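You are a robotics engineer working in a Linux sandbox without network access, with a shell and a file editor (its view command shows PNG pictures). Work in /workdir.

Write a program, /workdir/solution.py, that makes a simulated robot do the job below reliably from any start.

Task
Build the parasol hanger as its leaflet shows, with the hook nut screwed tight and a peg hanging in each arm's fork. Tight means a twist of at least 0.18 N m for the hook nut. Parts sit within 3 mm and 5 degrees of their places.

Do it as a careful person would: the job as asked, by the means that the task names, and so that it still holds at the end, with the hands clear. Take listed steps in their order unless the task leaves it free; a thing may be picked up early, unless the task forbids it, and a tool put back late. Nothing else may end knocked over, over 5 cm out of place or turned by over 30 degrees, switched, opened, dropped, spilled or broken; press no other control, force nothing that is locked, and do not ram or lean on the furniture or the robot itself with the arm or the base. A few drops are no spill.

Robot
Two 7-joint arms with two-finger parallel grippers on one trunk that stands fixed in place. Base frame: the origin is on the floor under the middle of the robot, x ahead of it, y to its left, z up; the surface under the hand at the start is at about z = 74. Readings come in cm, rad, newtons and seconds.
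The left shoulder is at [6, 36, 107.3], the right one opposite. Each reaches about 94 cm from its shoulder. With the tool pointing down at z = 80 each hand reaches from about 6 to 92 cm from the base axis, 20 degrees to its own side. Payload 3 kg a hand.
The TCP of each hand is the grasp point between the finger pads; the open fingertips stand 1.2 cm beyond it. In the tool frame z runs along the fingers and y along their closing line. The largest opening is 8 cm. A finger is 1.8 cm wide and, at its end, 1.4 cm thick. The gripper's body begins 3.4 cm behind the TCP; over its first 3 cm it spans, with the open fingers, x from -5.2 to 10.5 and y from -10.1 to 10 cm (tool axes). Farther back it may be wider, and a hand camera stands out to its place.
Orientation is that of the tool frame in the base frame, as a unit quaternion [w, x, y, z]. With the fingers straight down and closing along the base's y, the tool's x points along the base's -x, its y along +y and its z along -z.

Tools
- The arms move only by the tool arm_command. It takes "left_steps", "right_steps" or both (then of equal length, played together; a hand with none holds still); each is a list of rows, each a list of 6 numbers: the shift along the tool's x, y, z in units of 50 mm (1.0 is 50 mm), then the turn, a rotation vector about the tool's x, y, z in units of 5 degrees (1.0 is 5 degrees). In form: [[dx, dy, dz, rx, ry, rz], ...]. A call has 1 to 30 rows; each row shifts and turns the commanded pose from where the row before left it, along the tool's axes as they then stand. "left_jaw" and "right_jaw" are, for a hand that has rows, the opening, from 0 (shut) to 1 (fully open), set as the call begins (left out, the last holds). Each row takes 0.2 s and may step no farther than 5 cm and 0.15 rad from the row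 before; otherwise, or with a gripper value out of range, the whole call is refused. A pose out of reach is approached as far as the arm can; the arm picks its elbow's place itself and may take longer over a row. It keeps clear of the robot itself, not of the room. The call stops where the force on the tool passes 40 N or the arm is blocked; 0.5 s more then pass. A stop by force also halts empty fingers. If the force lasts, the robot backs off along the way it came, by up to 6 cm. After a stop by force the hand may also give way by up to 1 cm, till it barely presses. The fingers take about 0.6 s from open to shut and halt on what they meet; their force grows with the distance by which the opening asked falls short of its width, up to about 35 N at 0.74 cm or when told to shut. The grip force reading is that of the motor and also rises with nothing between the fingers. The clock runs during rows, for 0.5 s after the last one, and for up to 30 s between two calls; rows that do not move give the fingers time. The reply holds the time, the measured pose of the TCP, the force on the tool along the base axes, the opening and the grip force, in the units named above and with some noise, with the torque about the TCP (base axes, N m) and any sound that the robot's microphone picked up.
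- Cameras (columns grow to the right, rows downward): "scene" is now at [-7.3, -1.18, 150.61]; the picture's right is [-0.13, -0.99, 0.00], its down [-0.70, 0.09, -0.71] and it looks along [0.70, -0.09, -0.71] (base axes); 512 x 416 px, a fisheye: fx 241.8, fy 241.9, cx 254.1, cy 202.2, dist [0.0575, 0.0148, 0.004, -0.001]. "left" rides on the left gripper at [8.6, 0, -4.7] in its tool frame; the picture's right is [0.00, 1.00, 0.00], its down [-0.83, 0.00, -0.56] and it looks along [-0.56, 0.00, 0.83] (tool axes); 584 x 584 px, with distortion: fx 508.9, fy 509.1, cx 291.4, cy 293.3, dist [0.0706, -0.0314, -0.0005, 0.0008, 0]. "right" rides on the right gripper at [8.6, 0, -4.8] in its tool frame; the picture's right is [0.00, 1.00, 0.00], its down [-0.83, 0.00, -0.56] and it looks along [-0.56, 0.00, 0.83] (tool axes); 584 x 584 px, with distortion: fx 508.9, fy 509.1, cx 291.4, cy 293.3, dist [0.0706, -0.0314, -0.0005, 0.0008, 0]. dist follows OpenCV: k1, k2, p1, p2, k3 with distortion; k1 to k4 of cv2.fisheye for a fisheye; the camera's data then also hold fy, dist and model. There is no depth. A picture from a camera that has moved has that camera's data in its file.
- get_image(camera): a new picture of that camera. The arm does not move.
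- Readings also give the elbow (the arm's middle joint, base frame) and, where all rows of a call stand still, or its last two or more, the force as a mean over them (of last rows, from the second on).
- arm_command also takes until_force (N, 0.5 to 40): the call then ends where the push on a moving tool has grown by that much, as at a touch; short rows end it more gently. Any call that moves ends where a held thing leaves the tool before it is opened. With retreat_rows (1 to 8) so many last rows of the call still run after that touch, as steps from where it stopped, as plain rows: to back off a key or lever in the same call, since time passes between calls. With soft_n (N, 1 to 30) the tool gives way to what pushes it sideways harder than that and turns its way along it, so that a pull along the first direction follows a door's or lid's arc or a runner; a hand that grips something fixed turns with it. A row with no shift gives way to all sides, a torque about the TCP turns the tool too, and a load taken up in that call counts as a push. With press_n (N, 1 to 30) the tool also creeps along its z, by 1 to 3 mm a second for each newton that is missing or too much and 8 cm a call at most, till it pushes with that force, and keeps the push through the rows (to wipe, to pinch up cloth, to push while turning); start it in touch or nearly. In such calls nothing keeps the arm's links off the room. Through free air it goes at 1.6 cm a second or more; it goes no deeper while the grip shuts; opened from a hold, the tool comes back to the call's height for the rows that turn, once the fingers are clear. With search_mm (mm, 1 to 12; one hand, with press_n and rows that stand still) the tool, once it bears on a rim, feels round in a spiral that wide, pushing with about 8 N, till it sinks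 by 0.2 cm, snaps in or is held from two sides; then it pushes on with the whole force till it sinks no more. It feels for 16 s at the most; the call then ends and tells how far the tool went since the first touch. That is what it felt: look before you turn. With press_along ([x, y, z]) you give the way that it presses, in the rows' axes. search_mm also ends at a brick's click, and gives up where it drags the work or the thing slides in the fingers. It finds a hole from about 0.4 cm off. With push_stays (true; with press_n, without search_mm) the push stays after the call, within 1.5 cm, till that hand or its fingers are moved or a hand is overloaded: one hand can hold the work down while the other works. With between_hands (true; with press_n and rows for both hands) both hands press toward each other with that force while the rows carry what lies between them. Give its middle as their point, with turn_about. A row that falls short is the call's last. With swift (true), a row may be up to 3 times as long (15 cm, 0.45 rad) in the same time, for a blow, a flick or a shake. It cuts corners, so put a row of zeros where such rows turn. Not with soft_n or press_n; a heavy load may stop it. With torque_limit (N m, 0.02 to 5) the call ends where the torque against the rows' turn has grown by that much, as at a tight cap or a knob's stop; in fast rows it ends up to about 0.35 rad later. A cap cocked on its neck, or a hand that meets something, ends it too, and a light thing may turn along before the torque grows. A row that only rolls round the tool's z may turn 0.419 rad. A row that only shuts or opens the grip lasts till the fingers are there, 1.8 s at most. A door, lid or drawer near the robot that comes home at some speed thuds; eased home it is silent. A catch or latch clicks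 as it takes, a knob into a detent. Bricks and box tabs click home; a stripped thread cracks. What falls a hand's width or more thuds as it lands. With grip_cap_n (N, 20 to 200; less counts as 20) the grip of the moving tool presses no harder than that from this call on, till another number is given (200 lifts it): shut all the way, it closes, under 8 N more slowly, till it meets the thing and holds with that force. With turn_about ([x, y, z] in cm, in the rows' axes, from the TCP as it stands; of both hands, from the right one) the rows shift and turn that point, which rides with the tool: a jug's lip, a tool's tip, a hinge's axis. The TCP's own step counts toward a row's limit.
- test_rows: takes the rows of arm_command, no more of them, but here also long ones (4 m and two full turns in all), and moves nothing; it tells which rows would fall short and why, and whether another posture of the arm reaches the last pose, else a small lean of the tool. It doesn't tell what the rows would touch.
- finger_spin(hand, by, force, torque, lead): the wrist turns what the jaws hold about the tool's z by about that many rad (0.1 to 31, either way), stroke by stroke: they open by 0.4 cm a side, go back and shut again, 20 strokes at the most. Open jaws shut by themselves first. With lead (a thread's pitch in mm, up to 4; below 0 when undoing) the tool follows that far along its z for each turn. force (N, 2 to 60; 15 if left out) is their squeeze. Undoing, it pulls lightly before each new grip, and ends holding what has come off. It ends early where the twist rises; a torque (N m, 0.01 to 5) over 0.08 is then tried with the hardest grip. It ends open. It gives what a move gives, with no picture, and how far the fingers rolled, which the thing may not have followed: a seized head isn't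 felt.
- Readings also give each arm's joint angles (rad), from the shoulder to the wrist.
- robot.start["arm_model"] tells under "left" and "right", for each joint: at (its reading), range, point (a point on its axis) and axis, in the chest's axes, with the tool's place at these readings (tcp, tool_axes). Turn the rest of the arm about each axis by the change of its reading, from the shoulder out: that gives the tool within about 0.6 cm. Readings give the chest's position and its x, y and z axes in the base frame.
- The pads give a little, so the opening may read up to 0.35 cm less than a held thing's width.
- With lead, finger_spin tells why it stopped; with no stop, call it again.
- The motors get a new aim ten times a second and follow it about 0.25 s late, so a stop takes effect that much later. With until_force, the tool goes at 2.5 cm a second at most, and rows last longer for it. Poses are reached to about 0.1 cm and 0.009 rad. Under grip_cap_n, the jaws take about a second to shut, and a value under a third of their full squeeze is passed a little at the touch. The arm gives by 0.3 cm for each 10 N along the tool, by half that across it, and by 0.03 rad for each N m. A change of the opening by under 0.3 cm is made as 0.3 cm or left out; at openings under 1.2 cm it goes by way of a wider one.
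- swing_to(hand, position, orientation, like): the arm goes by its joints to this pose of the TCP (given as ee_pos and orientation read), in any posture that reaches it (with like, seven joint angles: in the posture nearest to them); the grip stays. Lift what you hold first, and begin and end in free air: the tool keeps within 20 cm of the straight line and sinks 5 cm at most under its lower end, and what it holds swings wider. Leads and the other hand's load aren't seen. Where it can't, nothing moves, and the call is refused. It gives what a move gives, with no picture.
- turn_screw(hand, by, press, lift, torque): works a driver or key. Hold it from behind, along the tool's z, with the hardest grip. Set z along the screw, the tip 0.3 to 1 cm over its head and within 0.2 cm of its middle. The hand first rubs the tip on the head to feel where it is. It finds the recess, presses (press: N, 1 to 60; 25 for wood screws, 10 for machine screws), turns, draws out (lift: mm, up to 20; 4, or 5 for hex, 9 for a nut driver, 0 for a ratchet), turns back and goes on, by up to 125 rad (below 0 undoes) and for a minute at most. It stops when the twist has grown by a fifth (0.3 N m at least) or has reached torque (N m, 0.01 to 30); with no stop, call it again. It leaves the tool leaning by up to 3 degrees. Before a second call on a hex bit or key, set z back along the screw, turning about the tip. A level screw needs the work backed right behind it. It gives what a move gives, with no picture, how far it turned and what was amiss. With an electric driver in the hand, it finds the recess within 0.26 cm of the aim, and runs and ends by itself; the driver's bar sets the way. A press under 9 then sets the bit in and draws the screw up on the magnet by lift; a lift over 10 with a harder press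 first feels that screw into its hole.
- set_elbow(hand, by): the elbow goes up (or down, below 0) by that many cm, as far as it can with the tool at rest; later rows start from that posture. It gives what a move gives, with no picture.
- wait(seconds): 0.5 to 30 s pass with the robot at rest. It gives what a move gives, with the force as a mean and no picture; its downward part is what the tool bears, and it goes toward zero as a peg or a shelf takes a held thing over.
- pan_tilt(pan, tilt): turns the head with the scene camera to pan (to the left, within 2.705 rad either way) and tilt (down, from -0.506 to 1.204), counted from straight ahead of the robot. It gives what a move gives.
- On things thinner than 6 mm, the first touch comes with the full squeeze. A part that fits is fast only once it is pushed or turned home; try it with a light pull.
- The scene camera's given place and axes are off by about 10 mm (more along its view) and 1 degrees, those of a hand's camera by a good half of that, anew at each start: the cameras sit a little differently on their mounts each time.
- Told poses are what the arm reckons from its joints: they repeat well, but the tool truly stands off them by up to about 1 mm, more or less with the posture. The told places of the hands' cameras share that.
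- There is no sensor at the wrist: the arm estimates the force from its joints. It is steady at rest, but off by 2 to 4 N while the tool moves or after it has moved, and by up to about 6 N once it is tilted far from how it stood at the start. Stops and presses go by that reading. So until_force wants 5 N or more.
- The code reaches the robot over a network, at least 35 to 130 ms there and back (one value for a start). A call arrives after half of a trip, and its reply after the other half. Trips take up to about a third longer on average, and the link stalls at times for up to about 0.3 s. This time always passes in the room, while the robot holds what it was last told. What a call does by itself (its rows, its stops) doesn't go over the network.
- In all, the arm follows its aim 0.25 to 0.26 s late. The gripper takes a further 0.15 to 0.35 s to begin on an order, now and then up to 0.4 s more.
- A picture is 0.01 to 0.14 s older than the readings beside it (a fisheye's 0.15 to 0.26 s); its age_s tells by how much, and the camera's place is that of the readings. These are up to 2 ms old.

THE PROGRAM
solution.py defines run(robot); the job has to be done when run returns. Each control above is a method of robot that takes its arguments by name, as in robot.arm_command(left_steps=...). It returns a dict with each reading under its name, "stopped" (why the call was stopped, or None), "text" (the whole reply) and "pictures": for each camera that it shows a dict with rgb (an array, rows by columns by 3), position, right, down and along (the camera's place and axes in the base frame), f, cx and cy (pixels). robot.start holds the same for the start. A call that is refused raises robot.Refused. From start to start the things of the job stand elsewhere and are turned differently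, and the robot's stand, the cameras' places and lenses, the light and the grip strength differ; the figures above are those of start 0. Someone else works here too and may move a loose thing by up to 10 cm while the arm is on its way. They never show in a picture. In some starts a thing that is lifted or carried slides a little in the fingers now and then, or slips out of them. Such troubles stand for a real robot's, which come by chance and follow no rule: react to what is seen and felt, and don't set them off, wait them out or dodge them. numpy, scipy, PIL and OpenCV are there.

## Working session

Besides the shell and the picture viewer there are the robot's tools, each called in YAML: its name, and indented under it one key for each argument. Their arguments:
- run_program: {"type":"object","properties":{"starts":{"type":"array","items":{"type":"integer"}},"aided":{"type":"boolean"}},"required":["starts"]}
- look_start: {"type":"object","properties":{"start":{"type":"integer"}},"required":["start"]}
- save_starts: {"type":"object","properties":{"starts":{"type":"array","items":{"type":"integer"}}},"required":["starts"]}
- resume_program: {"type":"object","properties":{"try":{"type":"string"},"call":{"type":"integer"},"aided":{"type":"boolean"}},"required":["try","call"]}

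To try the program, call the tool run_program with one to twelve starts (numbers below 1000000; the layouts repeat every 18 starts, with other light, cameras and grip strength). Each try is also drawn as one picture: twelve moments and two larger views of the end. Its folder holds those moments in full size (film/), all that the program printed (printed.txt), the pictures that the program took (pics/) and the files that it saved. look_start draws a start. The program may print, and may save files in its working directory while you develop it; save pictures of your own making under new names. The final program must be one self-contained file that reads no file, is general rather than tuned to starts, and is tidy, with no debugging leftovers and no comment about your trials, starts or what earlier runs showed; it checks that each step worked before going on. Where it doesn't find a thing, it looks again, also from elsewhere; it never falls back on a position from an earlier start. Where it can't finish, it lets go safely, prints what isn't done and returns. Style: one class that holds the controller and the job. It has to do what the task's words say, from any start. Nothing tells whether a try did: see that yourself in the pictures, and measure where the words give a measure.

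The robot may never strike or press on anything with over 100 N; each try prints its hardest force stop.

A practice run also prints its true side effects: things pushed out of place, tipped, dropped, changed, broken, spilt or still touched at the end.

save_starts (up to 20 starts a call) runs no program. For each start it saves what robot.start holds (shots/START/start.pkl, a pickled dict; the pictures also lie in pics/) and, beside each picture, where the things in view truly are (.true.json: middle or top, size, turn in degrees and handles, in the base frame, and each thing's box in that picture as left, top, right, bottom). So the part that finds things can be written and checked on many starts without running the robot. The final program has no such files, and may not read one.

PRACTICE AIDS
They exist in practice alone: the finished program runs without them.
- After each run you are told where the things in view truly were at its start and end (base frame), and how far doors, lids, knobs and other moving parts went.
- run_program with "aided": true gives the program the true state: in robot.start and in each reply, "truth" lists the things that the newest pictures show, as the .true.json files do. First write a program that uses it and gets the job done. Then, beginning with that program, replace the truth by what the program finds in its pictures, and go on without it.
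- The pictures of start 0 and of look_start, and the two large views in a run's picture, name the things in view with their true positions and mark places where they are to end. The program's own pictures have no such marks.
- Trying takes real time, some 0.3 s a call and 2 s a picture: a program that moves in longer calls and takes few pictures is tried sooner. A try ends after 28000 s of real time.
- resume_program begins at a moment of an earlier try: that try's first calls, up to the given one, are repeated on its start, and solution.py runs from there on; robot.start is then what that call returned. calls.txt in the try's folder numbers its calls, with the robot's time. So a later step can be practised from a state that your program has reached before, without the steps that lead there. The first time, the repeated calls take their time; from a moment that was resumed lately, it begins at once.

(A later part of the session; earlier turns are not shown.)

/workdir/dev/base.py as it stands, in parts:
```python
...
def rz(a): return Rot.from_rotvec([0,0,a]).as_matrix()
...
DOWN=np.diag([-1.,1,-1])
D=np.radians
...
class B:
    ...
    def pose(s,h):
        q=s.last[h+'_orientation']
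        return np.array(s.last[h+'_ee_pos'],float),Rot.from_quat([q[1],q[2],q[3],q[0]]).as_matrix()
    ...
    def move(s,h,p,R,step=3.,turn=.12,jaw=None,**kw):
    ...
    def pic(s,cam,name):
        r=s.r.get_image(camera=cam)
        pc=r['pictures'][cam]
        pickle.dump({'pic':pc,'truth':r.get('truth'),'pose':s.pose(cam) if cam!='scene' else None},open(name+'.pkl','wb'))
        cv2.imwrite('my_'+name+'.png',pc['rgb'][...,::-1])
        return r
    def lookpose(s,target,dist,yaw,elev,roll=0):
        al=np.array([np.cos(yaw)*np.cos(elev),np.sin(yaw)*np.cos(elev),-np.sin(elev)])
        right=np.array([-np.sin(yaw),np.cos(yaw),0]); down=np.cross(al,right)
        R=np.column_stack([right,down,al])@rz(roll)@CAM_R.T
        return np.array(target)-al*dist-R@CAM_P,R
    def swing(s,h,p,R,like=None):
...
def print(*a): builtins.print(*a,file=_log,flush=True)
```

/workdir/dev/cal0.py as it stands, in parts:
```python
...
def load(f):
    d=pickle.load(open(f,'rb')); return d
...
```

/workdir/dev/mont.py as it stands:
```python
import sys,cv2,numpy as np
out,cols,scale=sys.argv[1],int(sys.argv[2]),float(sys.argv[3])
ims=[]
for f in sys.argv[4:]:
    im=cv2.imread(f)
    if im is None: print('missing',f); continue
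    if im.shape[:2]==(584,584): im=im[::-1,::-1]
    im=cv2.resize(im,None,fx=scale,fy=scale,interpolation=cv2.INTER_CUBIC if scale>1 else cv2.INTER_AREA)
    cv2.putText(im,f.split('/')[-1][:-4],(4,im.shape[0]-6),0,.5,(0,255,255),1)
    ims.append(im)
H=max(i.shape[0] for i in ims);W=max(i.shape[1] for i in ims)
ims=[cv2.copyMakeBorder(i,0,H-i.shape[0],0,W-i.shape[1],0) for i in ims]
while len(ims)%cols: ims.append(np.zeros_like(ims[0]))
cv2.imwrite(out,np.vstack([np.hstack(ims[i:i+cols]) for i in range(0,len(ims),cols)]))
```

View /workdir/v/a.png

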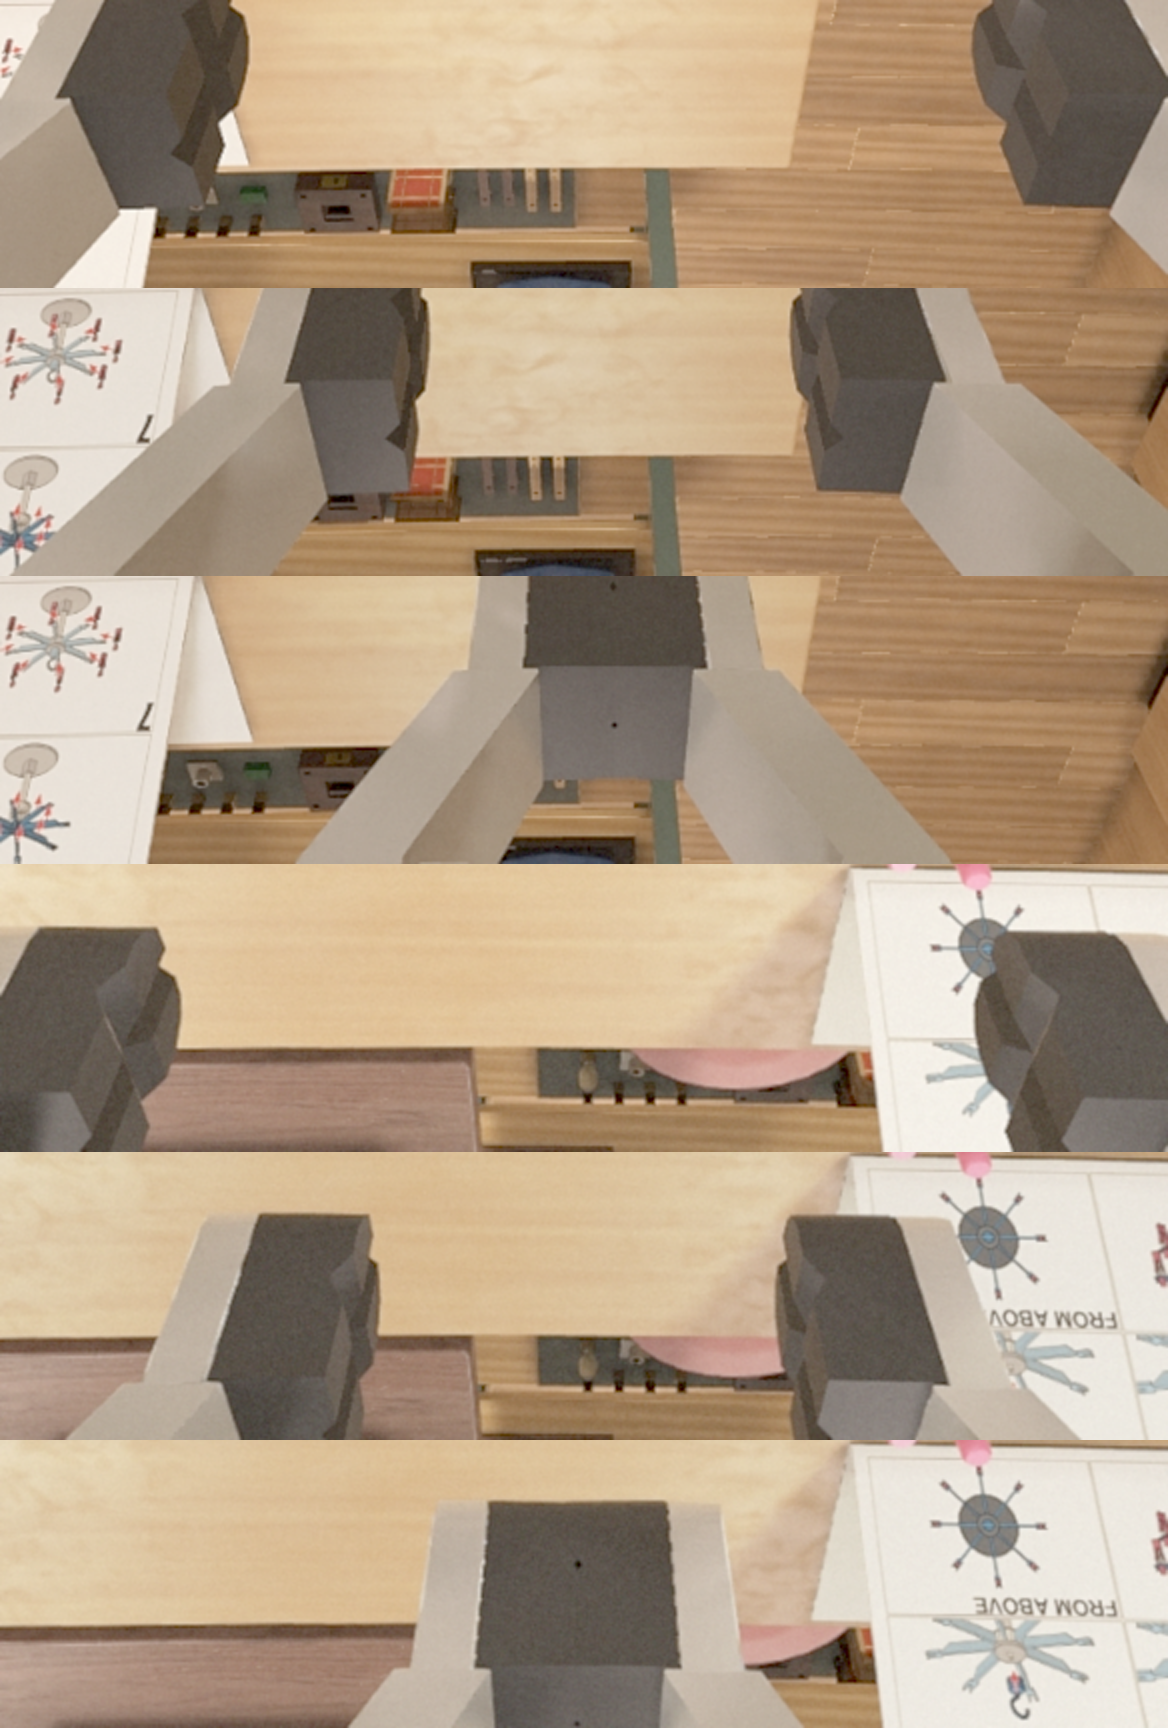

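View /workdir/v/b.png

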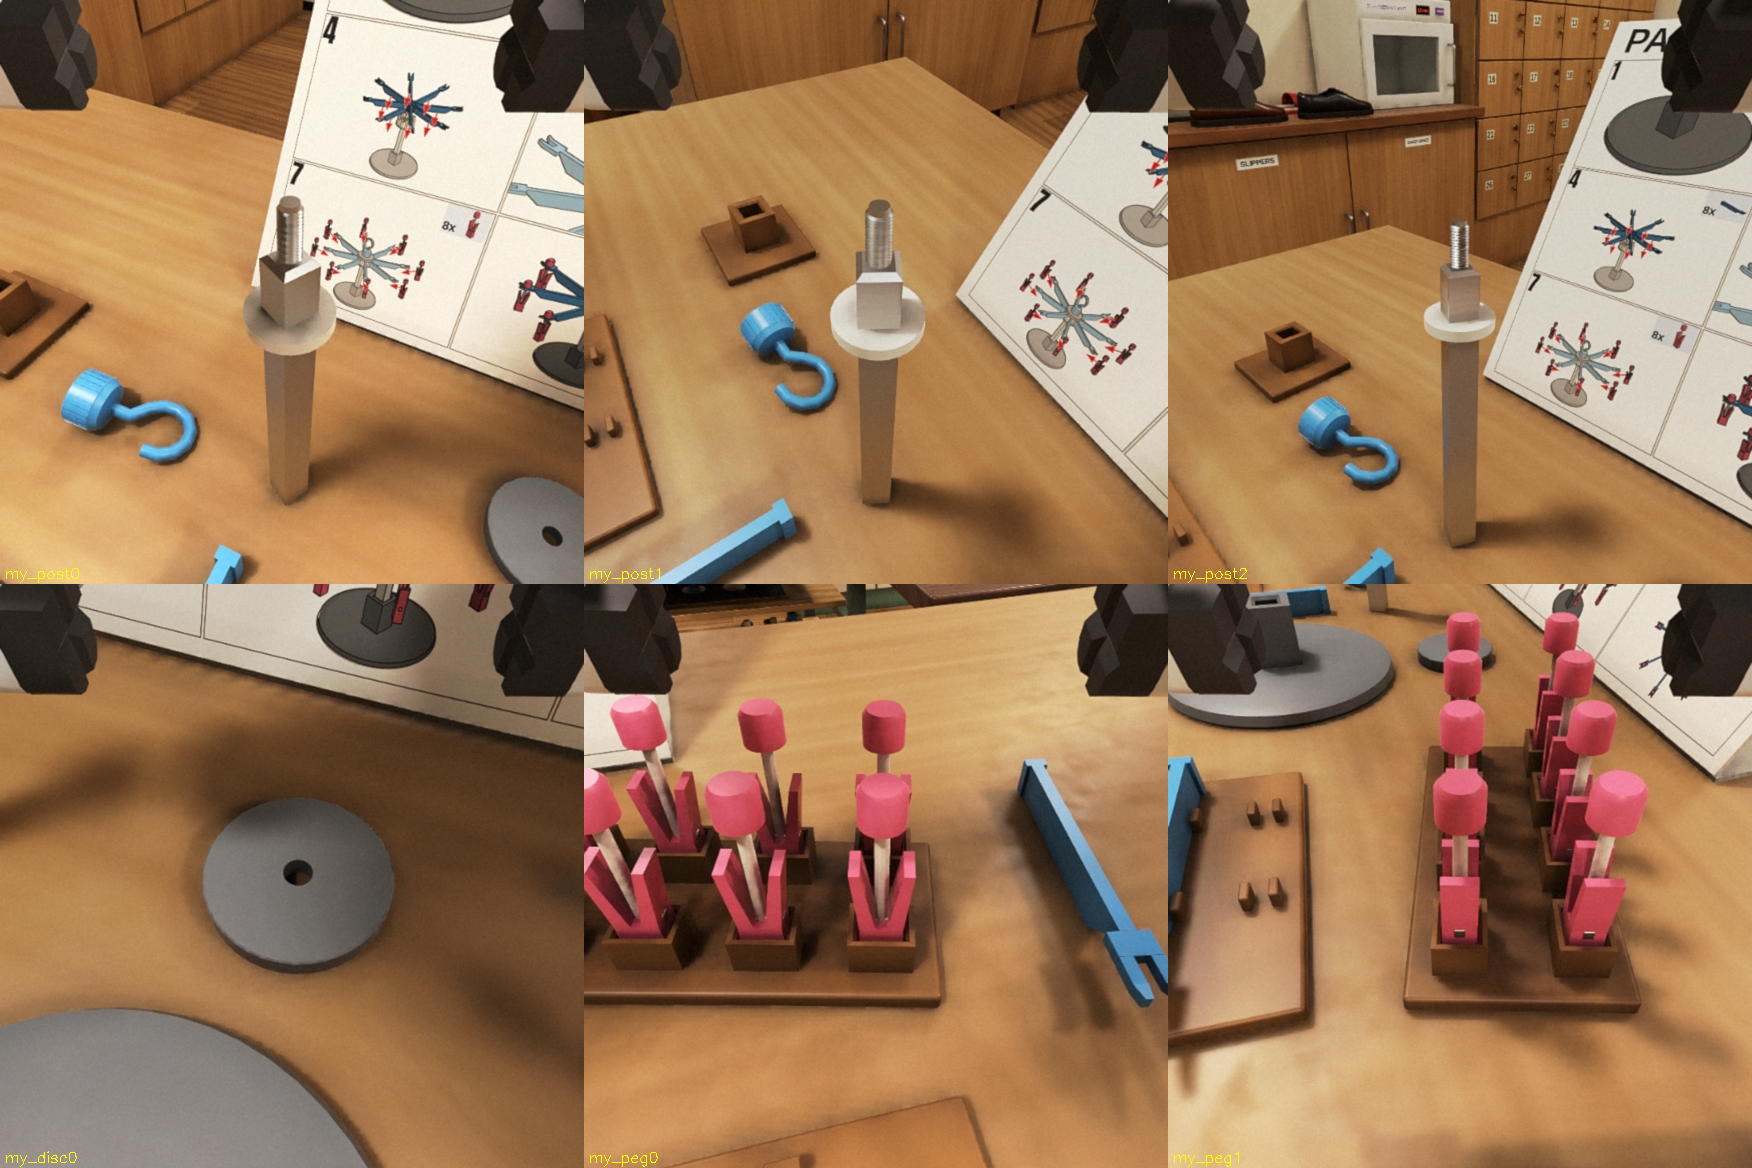

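```bash
cd /workdir
cat dev/base.py > solution.py; cat >> solution.py <<'EOF'
def run(robot):
    b=B(robot)
    def shot(h,name,tg,d,yaw,el,roll=0):
        p,R=b.lookpose(np.array(tg,float),d,D(yaw),D(el),D(roll)); b.move(h,p,R); b.last=robot.wait(seconds=.5); b.pic(h,name)
    b.swing('left',[40,42,112],DOWN)
    b.swing('right',[40,-25,100],DOWN)
    c=np.array([38.4,-23.6,75.1]); u=np.array([np.cos(D(119)),np.sin(D(119)),0])
    shot('right','arm0',c,18,29,88); shot('right','arm1',c,19,29,40); shot('right','arm2',c-5.5*u,12,50,55); shot('right','arm3',c+5*u,12,29,50)
    shot('right','arm4',c+5*u,12,-40,50); shot('right','arm5',c+5*u,13,29,80); shot('right','arm6',c+4*u,17,29,30)
    b.move('right',[48,-10,100],DOWN)
    foot=[t for t in b.pic('right','x')['truth'] if t['name']=='parasol foot']
    foot=np.array(foot[0]['centre']) if foot else np.array([60,-5,76.5])
    print('foot',foot)
    shot('right','foot0',foot+[0,0,1.5],13,0,60); shot('right','foot1',foot,22,40,45); shot('right','foot2',foot+[0,0,2],15,10,80); shot('right','foot3',foot,22,0,30)
    b.move('right',[55,-20,105],DOWN)
    # leaflet details
    leaf=[t for t in b.pic('right','x')['truth'] if t['name']=='parasol leaflet']; print(leaf)
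    c=np.array(leaf[0]['centre']); a=D(leaf[0]['yaw']); ex=np.array([np.cos(a),np.sin(a),0]); fw=np.cross([0,0,1],ex)
    for i,s in enumerate((13.5,0,-13.5)):
        if i==2: break
        shot('right',f'leaf{i}',c+s*ex-5.6*fw+[0,0,-7.6],15,np.degrees(a)+90,38)
    b.move('right',[55,-25,105],DOWN)
    b.swing('right',[40,-42,112],DOWN)
    b.swing('left',[60,25,105],DOWN)
    nut=[t for t in b.pic('left','x')['truth'] if t['name']=='hook nut'][0]; print(nut)
    c=np.array(nut['centre'])
    b.move('left',[62,25,95],DOWN)
    shot('left','nut0',c,14,0,60); shot('left','nut1',c,14,0,85); shot('left','nut2',c,14,-60,55); shot('left','nut3',c,15,-20,35); 
    b.move('left',[55,30,105],DOWN)
    # the right hand seen by the left camera
    b.swing('right',[50,-12,108],DOWN)
    shot('left','hand0',[48,-12,116],38,-90,5)
    b.last=robot.arm_command(right_steps=[[0]*6]*2,right_jaw=.2)
    b.move('right',[50,-12,108],rz(D(90))@DOWN); b.last=robot.wait(seconds=.5); b.pic('left','hand1')
    b.move('right',[50,-12,108],rz(D(-90))@DOWN@rz(D(-1)));b.last=robot.wait(seconds=.5); b.pic('left','hand2'); print(b.pose('right'))
EOF
```

```text
(no output)
```

run_program:
  starts: [14]
  aided: true

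```text
start 14: the program crashed; ended at 48 s after 39 calls; force stops 0; side effects: none; picture: runs/006_start14/film.png
truly, at the start (base frame, cm): parasol post middle [70.4, 7.7, 83.1], turned 153.0 degrees; parasol hub middle [46.0, 1.3, 75.2], turned -1.0 degrees; locking disc middle [73.9, -4.6, 74.4], turned -9.0 degrees; parasol arm middle [39.6, 28.4, 75.1], turned 29.0 degrees; hanging peg middle [69.5, -20.3, 78.6], turned -108.0 degrees; parasol arm middle [33.3, 7.1, 75.1], turned -144.0 degrees; hanging peg middle [68.1, -24.2, 78.6], turned -108.0 degrees; parasol arm middle [49.4, 29.0, 75.8], turned -86.0 degrees; hanging peg middle [66.8, -28.2, 78.6], turned -108.0 degrees; parasol arm middle [58.9, 8.0, 75.1], turned -177.0 degrees; hanging peg middle [65.5, -32.2, 78.6], turned -108.0 degrees; parasol arm middle [35.1, -8.6, 75.1], turned 170.0 degrees; hanging peg middle [73.6, -21.6, 78.6], turned -108.0 degrees; parasol arm middle [38.4, -23.6, 75.1], turned 119.0 degrees; hanging peg middle [72.3, -25.6, 78.6], turned -108.0 degrees; parasol arm middle [55.1, -25.7, 75.9], turned -95.0 degrees
truly, at the end (base frame, cm): parasol post middle [70.4, 7.7, 83.1], turned 153.0 degrees; parasol hub middle [46.0, 1.3, 75.2], turned -1.0 degrees; locking disc middle [73.9, -4.6, 74.4], turned -9.0 degrees; parasol arm middle [39.6, 28.4, 75.1], turned 29.0 degrees; hanging peg middle [69.5, -20.3, 78.6], turned -108.0 degrees; parasol arm middle [33.3, 7.1, 75.1], turned -144.0 degrees; hanging peg middle [68.1, -24.2, 78.6], turned -108.0 degrees; parasol arm middle [49.4, 29.0, 75.8], turned -86.0 degrees; hanging peg middle [66.8, -28.2, 78.6], turned -108.0 degrees; parasol arm middle [58.9, 8.0, 75.1], turned -177.0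 degrees; hanging peg middle [65.5, -32.2, 78.6], turned -108.0 degrees; parasol arm middle [35.1, -8.6, 75.1], turned 170.0 degrees; hanging peg middle [73.6, -21.6, 78.6], turned -108.0 degrees; parasol arm middle [38.4, -23.6, 75.1], turned 119.0 degrees; hanging peg middle [72.3, -25.6, 78.6], turned -108.0 degrees; parasol arm middle [55.1, -25.7, 75.9], turned -95.0 degrees
Traceback (most recent call last):
  File "solution.py", line 84, in run
    c=np.array(leaf[0]['centre']); a=D(leaf[0]['yaw']); ex=np.array([np.cos(a),np.sin(a),0]); fw=np.cross([0,0,1],ex)
               ~~~~^^^
IndexError: list index out of range
```

```bash
cd /workdir; R=runs/006_start14; grep -v -E "swing|move" $R/log.txt | cut -c1-250; tail -8 $R/log.txt | cut -c1-150;  python3 dev/mont.py v/a.png 2 1.5 $R/my_leaf[01].png $R/my_hand[01].png
```

```text
foot [60.  -5.  76.5]
[]
right move [ 48 -10 100] err [-0.04  0.03  0.1 ] [-0.34 -0.11  0.  ] F [-0.3, 1.6, -1.0] w 8.0 t 32.2
foot [60.  -5.  76.5]
right move [61.73 -5.   83.89] err [-0.11  0.09 -0.08] [0.   0.06 0.11] F [0.5, 0.3, -1.0] w 8.0 t 34.5
right move [55.24 -9.   89.01] err [ 0.02  0.09 -0.01] [ 0.13 -0.13  0.08] F [-0.8, 0.7, -0.4] w 8.0 t 37.7
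right move [63.25 -4.43 85.42] err [-0.06 -0.05  0.05] [-0.16  0.03  0.24] F [0.6, 1.1, -1.6] w 8.0 t 40.9
right move [50.76 -5.   86.97] err [0.01 0.1  0.03] [-0.06  0.17 -0.25] F [-1.7, -1.2, 1.1] w 8.0 t 44.3
right move [ 55 -20 105] err [-0.09 -0.08  0.02] [-0.11  0.    0.11] F [-1.3, 0.4, 0.7] w 8.0 t 47.9
[]
missing runs/006_start14/my_leaf[01].png
missing runs/006_start14/my_hand[01].png[ WARN:0@0.006] global loadsave.cpp:275 findDecoder imread_('runs/006_start14/my_leaf[01].png'): can't open/read file: check file path/integrity
[ WARN:0@0.006] global loadsave.cpp:275 findDecoder imread_('runs/006_start14/my_hand[01].png'): can't open/read file: check file path/integrity
Traceback (most recent call last):
  File "/workdir/dev/mont.py", line 11, in <module>
    H=max(i.shape[0] for i in ims);W=max(i.shape[1] for i in ims)
ValueError: max() iterable argument is empty
```

View /workdir/v/a.png

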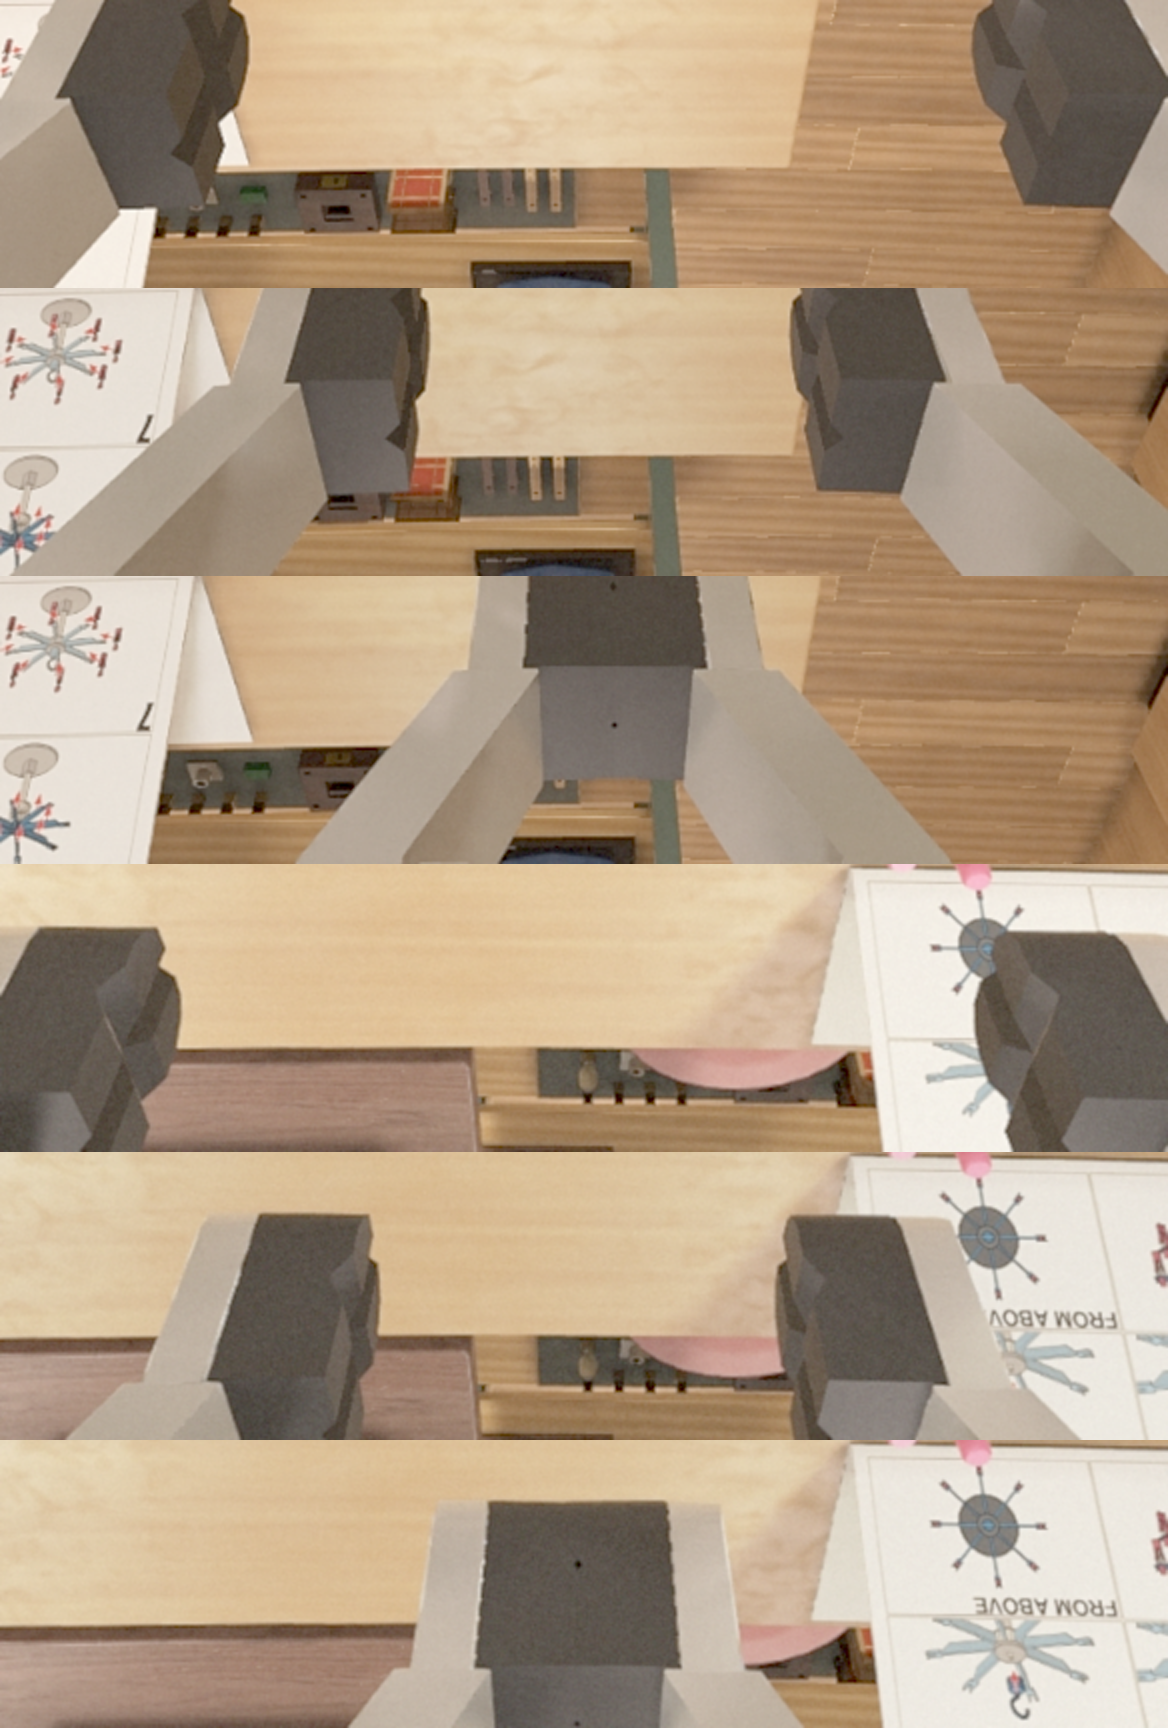

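```bash
cd /workdir; python3 -c "
import pickle,glob
S={}
for f in glob.glob('runs/00[46]_start14/*.pkl'):
    for t in pickle.load(open(f,'rb'))['truth'] or []:
        if t['name'] not in ('parasol arm','hanging peg'): S[t['name']]=t
for t in S.values(): print(t['name'],t['centre'],t['yaw'],t['tilt'])
"; python3 - <<'EOF'
s=open('/workdir/solution.py').read()
a=s.index("    b.swing('right',[40,-25,100],DOWN)"); b=s.index("    # leaflet details")
s=s[:a]+"    b.swing('right',[55,-20,105],DOWN)\n"+s[b:]
s=s.replace("leaf=[t for t in b.pic('right','x')['truth'] if t['name']=='parasol leaflet']; print(leaf)","leaf=[dict(centre=LEAF,yaw=-90)]")
s=s.replace("nut=[t for t in b.pic('left','x')['truth'] if t['name']=='hook nut'][0]; print(nut)","nut=dict(centre=NUT)")
import pickle,glob
S={}
for f in glob.glob('/workdir/runs/00[46]_start14/*.pkl'):
    for t in pickle.load(open(f,'rb'))['truth'] or []: S[t['name']]=t
s+=f"LEAF={S['parasol leaflet']['centre']}\nNUT={S['hook nut']['centre']}\n"
open('/workdir/solution.py','w').write(s)
EOF
```

```text
parasol post [70.4, 7.7, 83.1] 153.0 0
parasol hub [46.0, 1.3, 75.2] -1.0 0
locking disc [73.9, -4.6, 74.4] -9.0 0
hook nut [69.6, 16.9, 75.1] 10.0 101
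parasol foot [61.0, -4.0, 76.5] -90.0 0
parasol leaflet [91.9, -4.0, 87.3] -90.0 0
arm comb [53.3, -24.9, 74.8] -95.0 0
peg block [69.5, -26.9, 75.2] -108.0 0
```

run_program:
  starts: [14]
  aided: true

```text
start 14: the program ran to its end; ended at 57 s after 36 calls; force stops 0; side effects: none; picture: runs/007_start14/film.png
truly, at the start (base frame, cm): parasol post middle [70.4, 7.7, 83.1], turned 153.0 degrees; parasol hub middle [46.0, 1.3, 75.2], turned -1.0 degrees; locking disc middle [73.9, -4.6, 74.4], turned -9.0 degrees; parasol arm middle [39.6, 28.4, 75.1], turned 29.0 degrees; hanging peg middle [69.5, -20.3, 78.6], turned -108.0 degrees; parasol arm middle [33.3, 7.1, 75.1], turned -144.0 degrees; hanging peg middle [68.1, -24.2, 78.6], turned -108.0 degrees; parasol arm middle [49.4, 29.0, 75.8], turned -86.0 degrees; hanging peg middle [66.8, -28.2, 78.6], turned -108.0 degrees; parasol arm middle [58.9, 8.0, 75.1], turned -177.0 degrees; hanging peg middle [65.5, -32.2, 78.6], turned -108.0 degrees; parasol arm middle [35.1, -8.6, 75.1], turned 170.0 degrees; hanging peg middle [73.6, -21.6, 78.6], turned -108.0 degrees; parasol arm middle [38.4, -23.6, 75.1], turned 119.0 degrees; hanging peg middle [72.3, -25.6, 78.6], turned -108.0 degrees; parasol arm middle [55.1, -25.7, 75.9], turned -95.0 degrees
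truly, at the end (base frame, cm): parasol post middle [70.5, -4.1, 75.4], turned -179.0 degrees; parasol hub middle [46.0, 1.3, 75.2], turned -1.0 degrees; locking disc middle [74.0, -4.6, 74.4], turned -9.0 degrees; parasol arm middle [39.6, 28.4, 75.1], turned 29.0 degrees; hanging peg middle [69.5, -20.3, 78.6], turned -108.0 degrees; parasol arm middle [33.3, 7.1, 75.1], turned -144.0 degrees; hanging peg middle [68.1, -24.2, 78.6], turned -108.0 degrees; parasol arm middle [49.4, 29.0, 75.8], turned -86.0 degrees; hanging peg middle [66.8, -28.2, 78.6], turned -108.0 degrees; parasol arm middle [58.9, 8.0, 75.1], turned -177.0 degrees; hanging peg middle [65.5, -32.2, 78.6], turned -108.0 degrees; parasol arm middle [35.1, -8.6, 75.1], turned 170.0 degrees; hanging peg middle [73.6, -21.6, 78.6], turned -108.0 degrees; parasol arm middle [38.4, -23.6, 75.1], turned 119.0 degrees; hanging peg middle [72.3, -25.6, 78.6], turned -108.0 degrees; parasol arm middle [55.1, -25.7, 75.9], turned -95.0 degrees
```

```bash
cd /workdir; R=runs/007_start14; tail -14 $R/log.txt | cut -c1-130;  python3 dev/mont.py v/a.png 2 1.3 $R/my_leaf[01].png $R/my_hand[01].png
```

```text
left swing [ 60  25 105] err [ 0.   -0.06 -0.05] [ 0.11  0.23 -0.23] [0.22, 0.033, -0.019, 2.086, 0.0, 1.026, 0.199] dt 1.9 None
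left move [62 25 95] err [0.08 0.08 0.01] [-0.11 -0.23  0.34] F [0.0, -0.5, 0.7] w 8.0 t 20.8
left move [70.83 16.9  81.86] err [-0.08 -0.06  0.07] [ 0.1  -0.05 -0.35] F [-0.4, 0.8, -0.2] w 8.0 t 22.6
left move [73.57 16.9  80.71] err [-0.06  0.    0.  ] [-0.22 -1.05  0.06] F [-1.5, 0.3, 0.0] w 8.0 t 25.2
left move [69.92 16.35 81.94] err [0.01 0.08 0.05] [ 0.25 -0.38  0.26] F [1.9, -0.5, -0.7] w 8.0 t 29.1
left move [67.19 17.78 82.32] err [ 0.04 -0.04  0.02] [-0.4   0.3   0.13] F [0.1, -0.2, 1.0] w 8.0 t 32.4
left move [ 55  30 105] err [-0.06  0.05 -0.04] [-0.34 -0.34 -0.11] F [0.5, -1.2, -0.6] w 8.0 t 36.1
right swing [ 50 -12 108] err [-0.03 -0.05 -0.03] [ 0.   -0.11 -0.23] [0.138, -0.155, 0.347, 2.215, 0.059, 1.072, 0.456] dt 2.4 No
left move [ 48.    16.74 122.98] err [ 0.2  -0.14 -0.01] [0.34 0.25 0.33] F [-1.6, 0.3, 1.3] w 8.0 t 42.1
right move [ 50 -12 108] err [-0.04 -0.03 -0.04] [0.08 0.24 0.4 ] F [-0.3, 0.7, -1.3] w 1.59 t 48.5
right move [ 50 -12 108] err [-0.05 -0.03 -0.02] [ 0.08  0.08 -0.11] F [-0.8, 0.6, -0.6] w 1.59 t 55.7
(array([ 49.95, -12.04, 107.98]), array([[-0.01979902,  0.99980296, -0.00142829],
       [ 0.99980296,  0.01980102,  0.00140028],
       [ 0.00142829, -0.00140028, -0.999998  ]]))
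```

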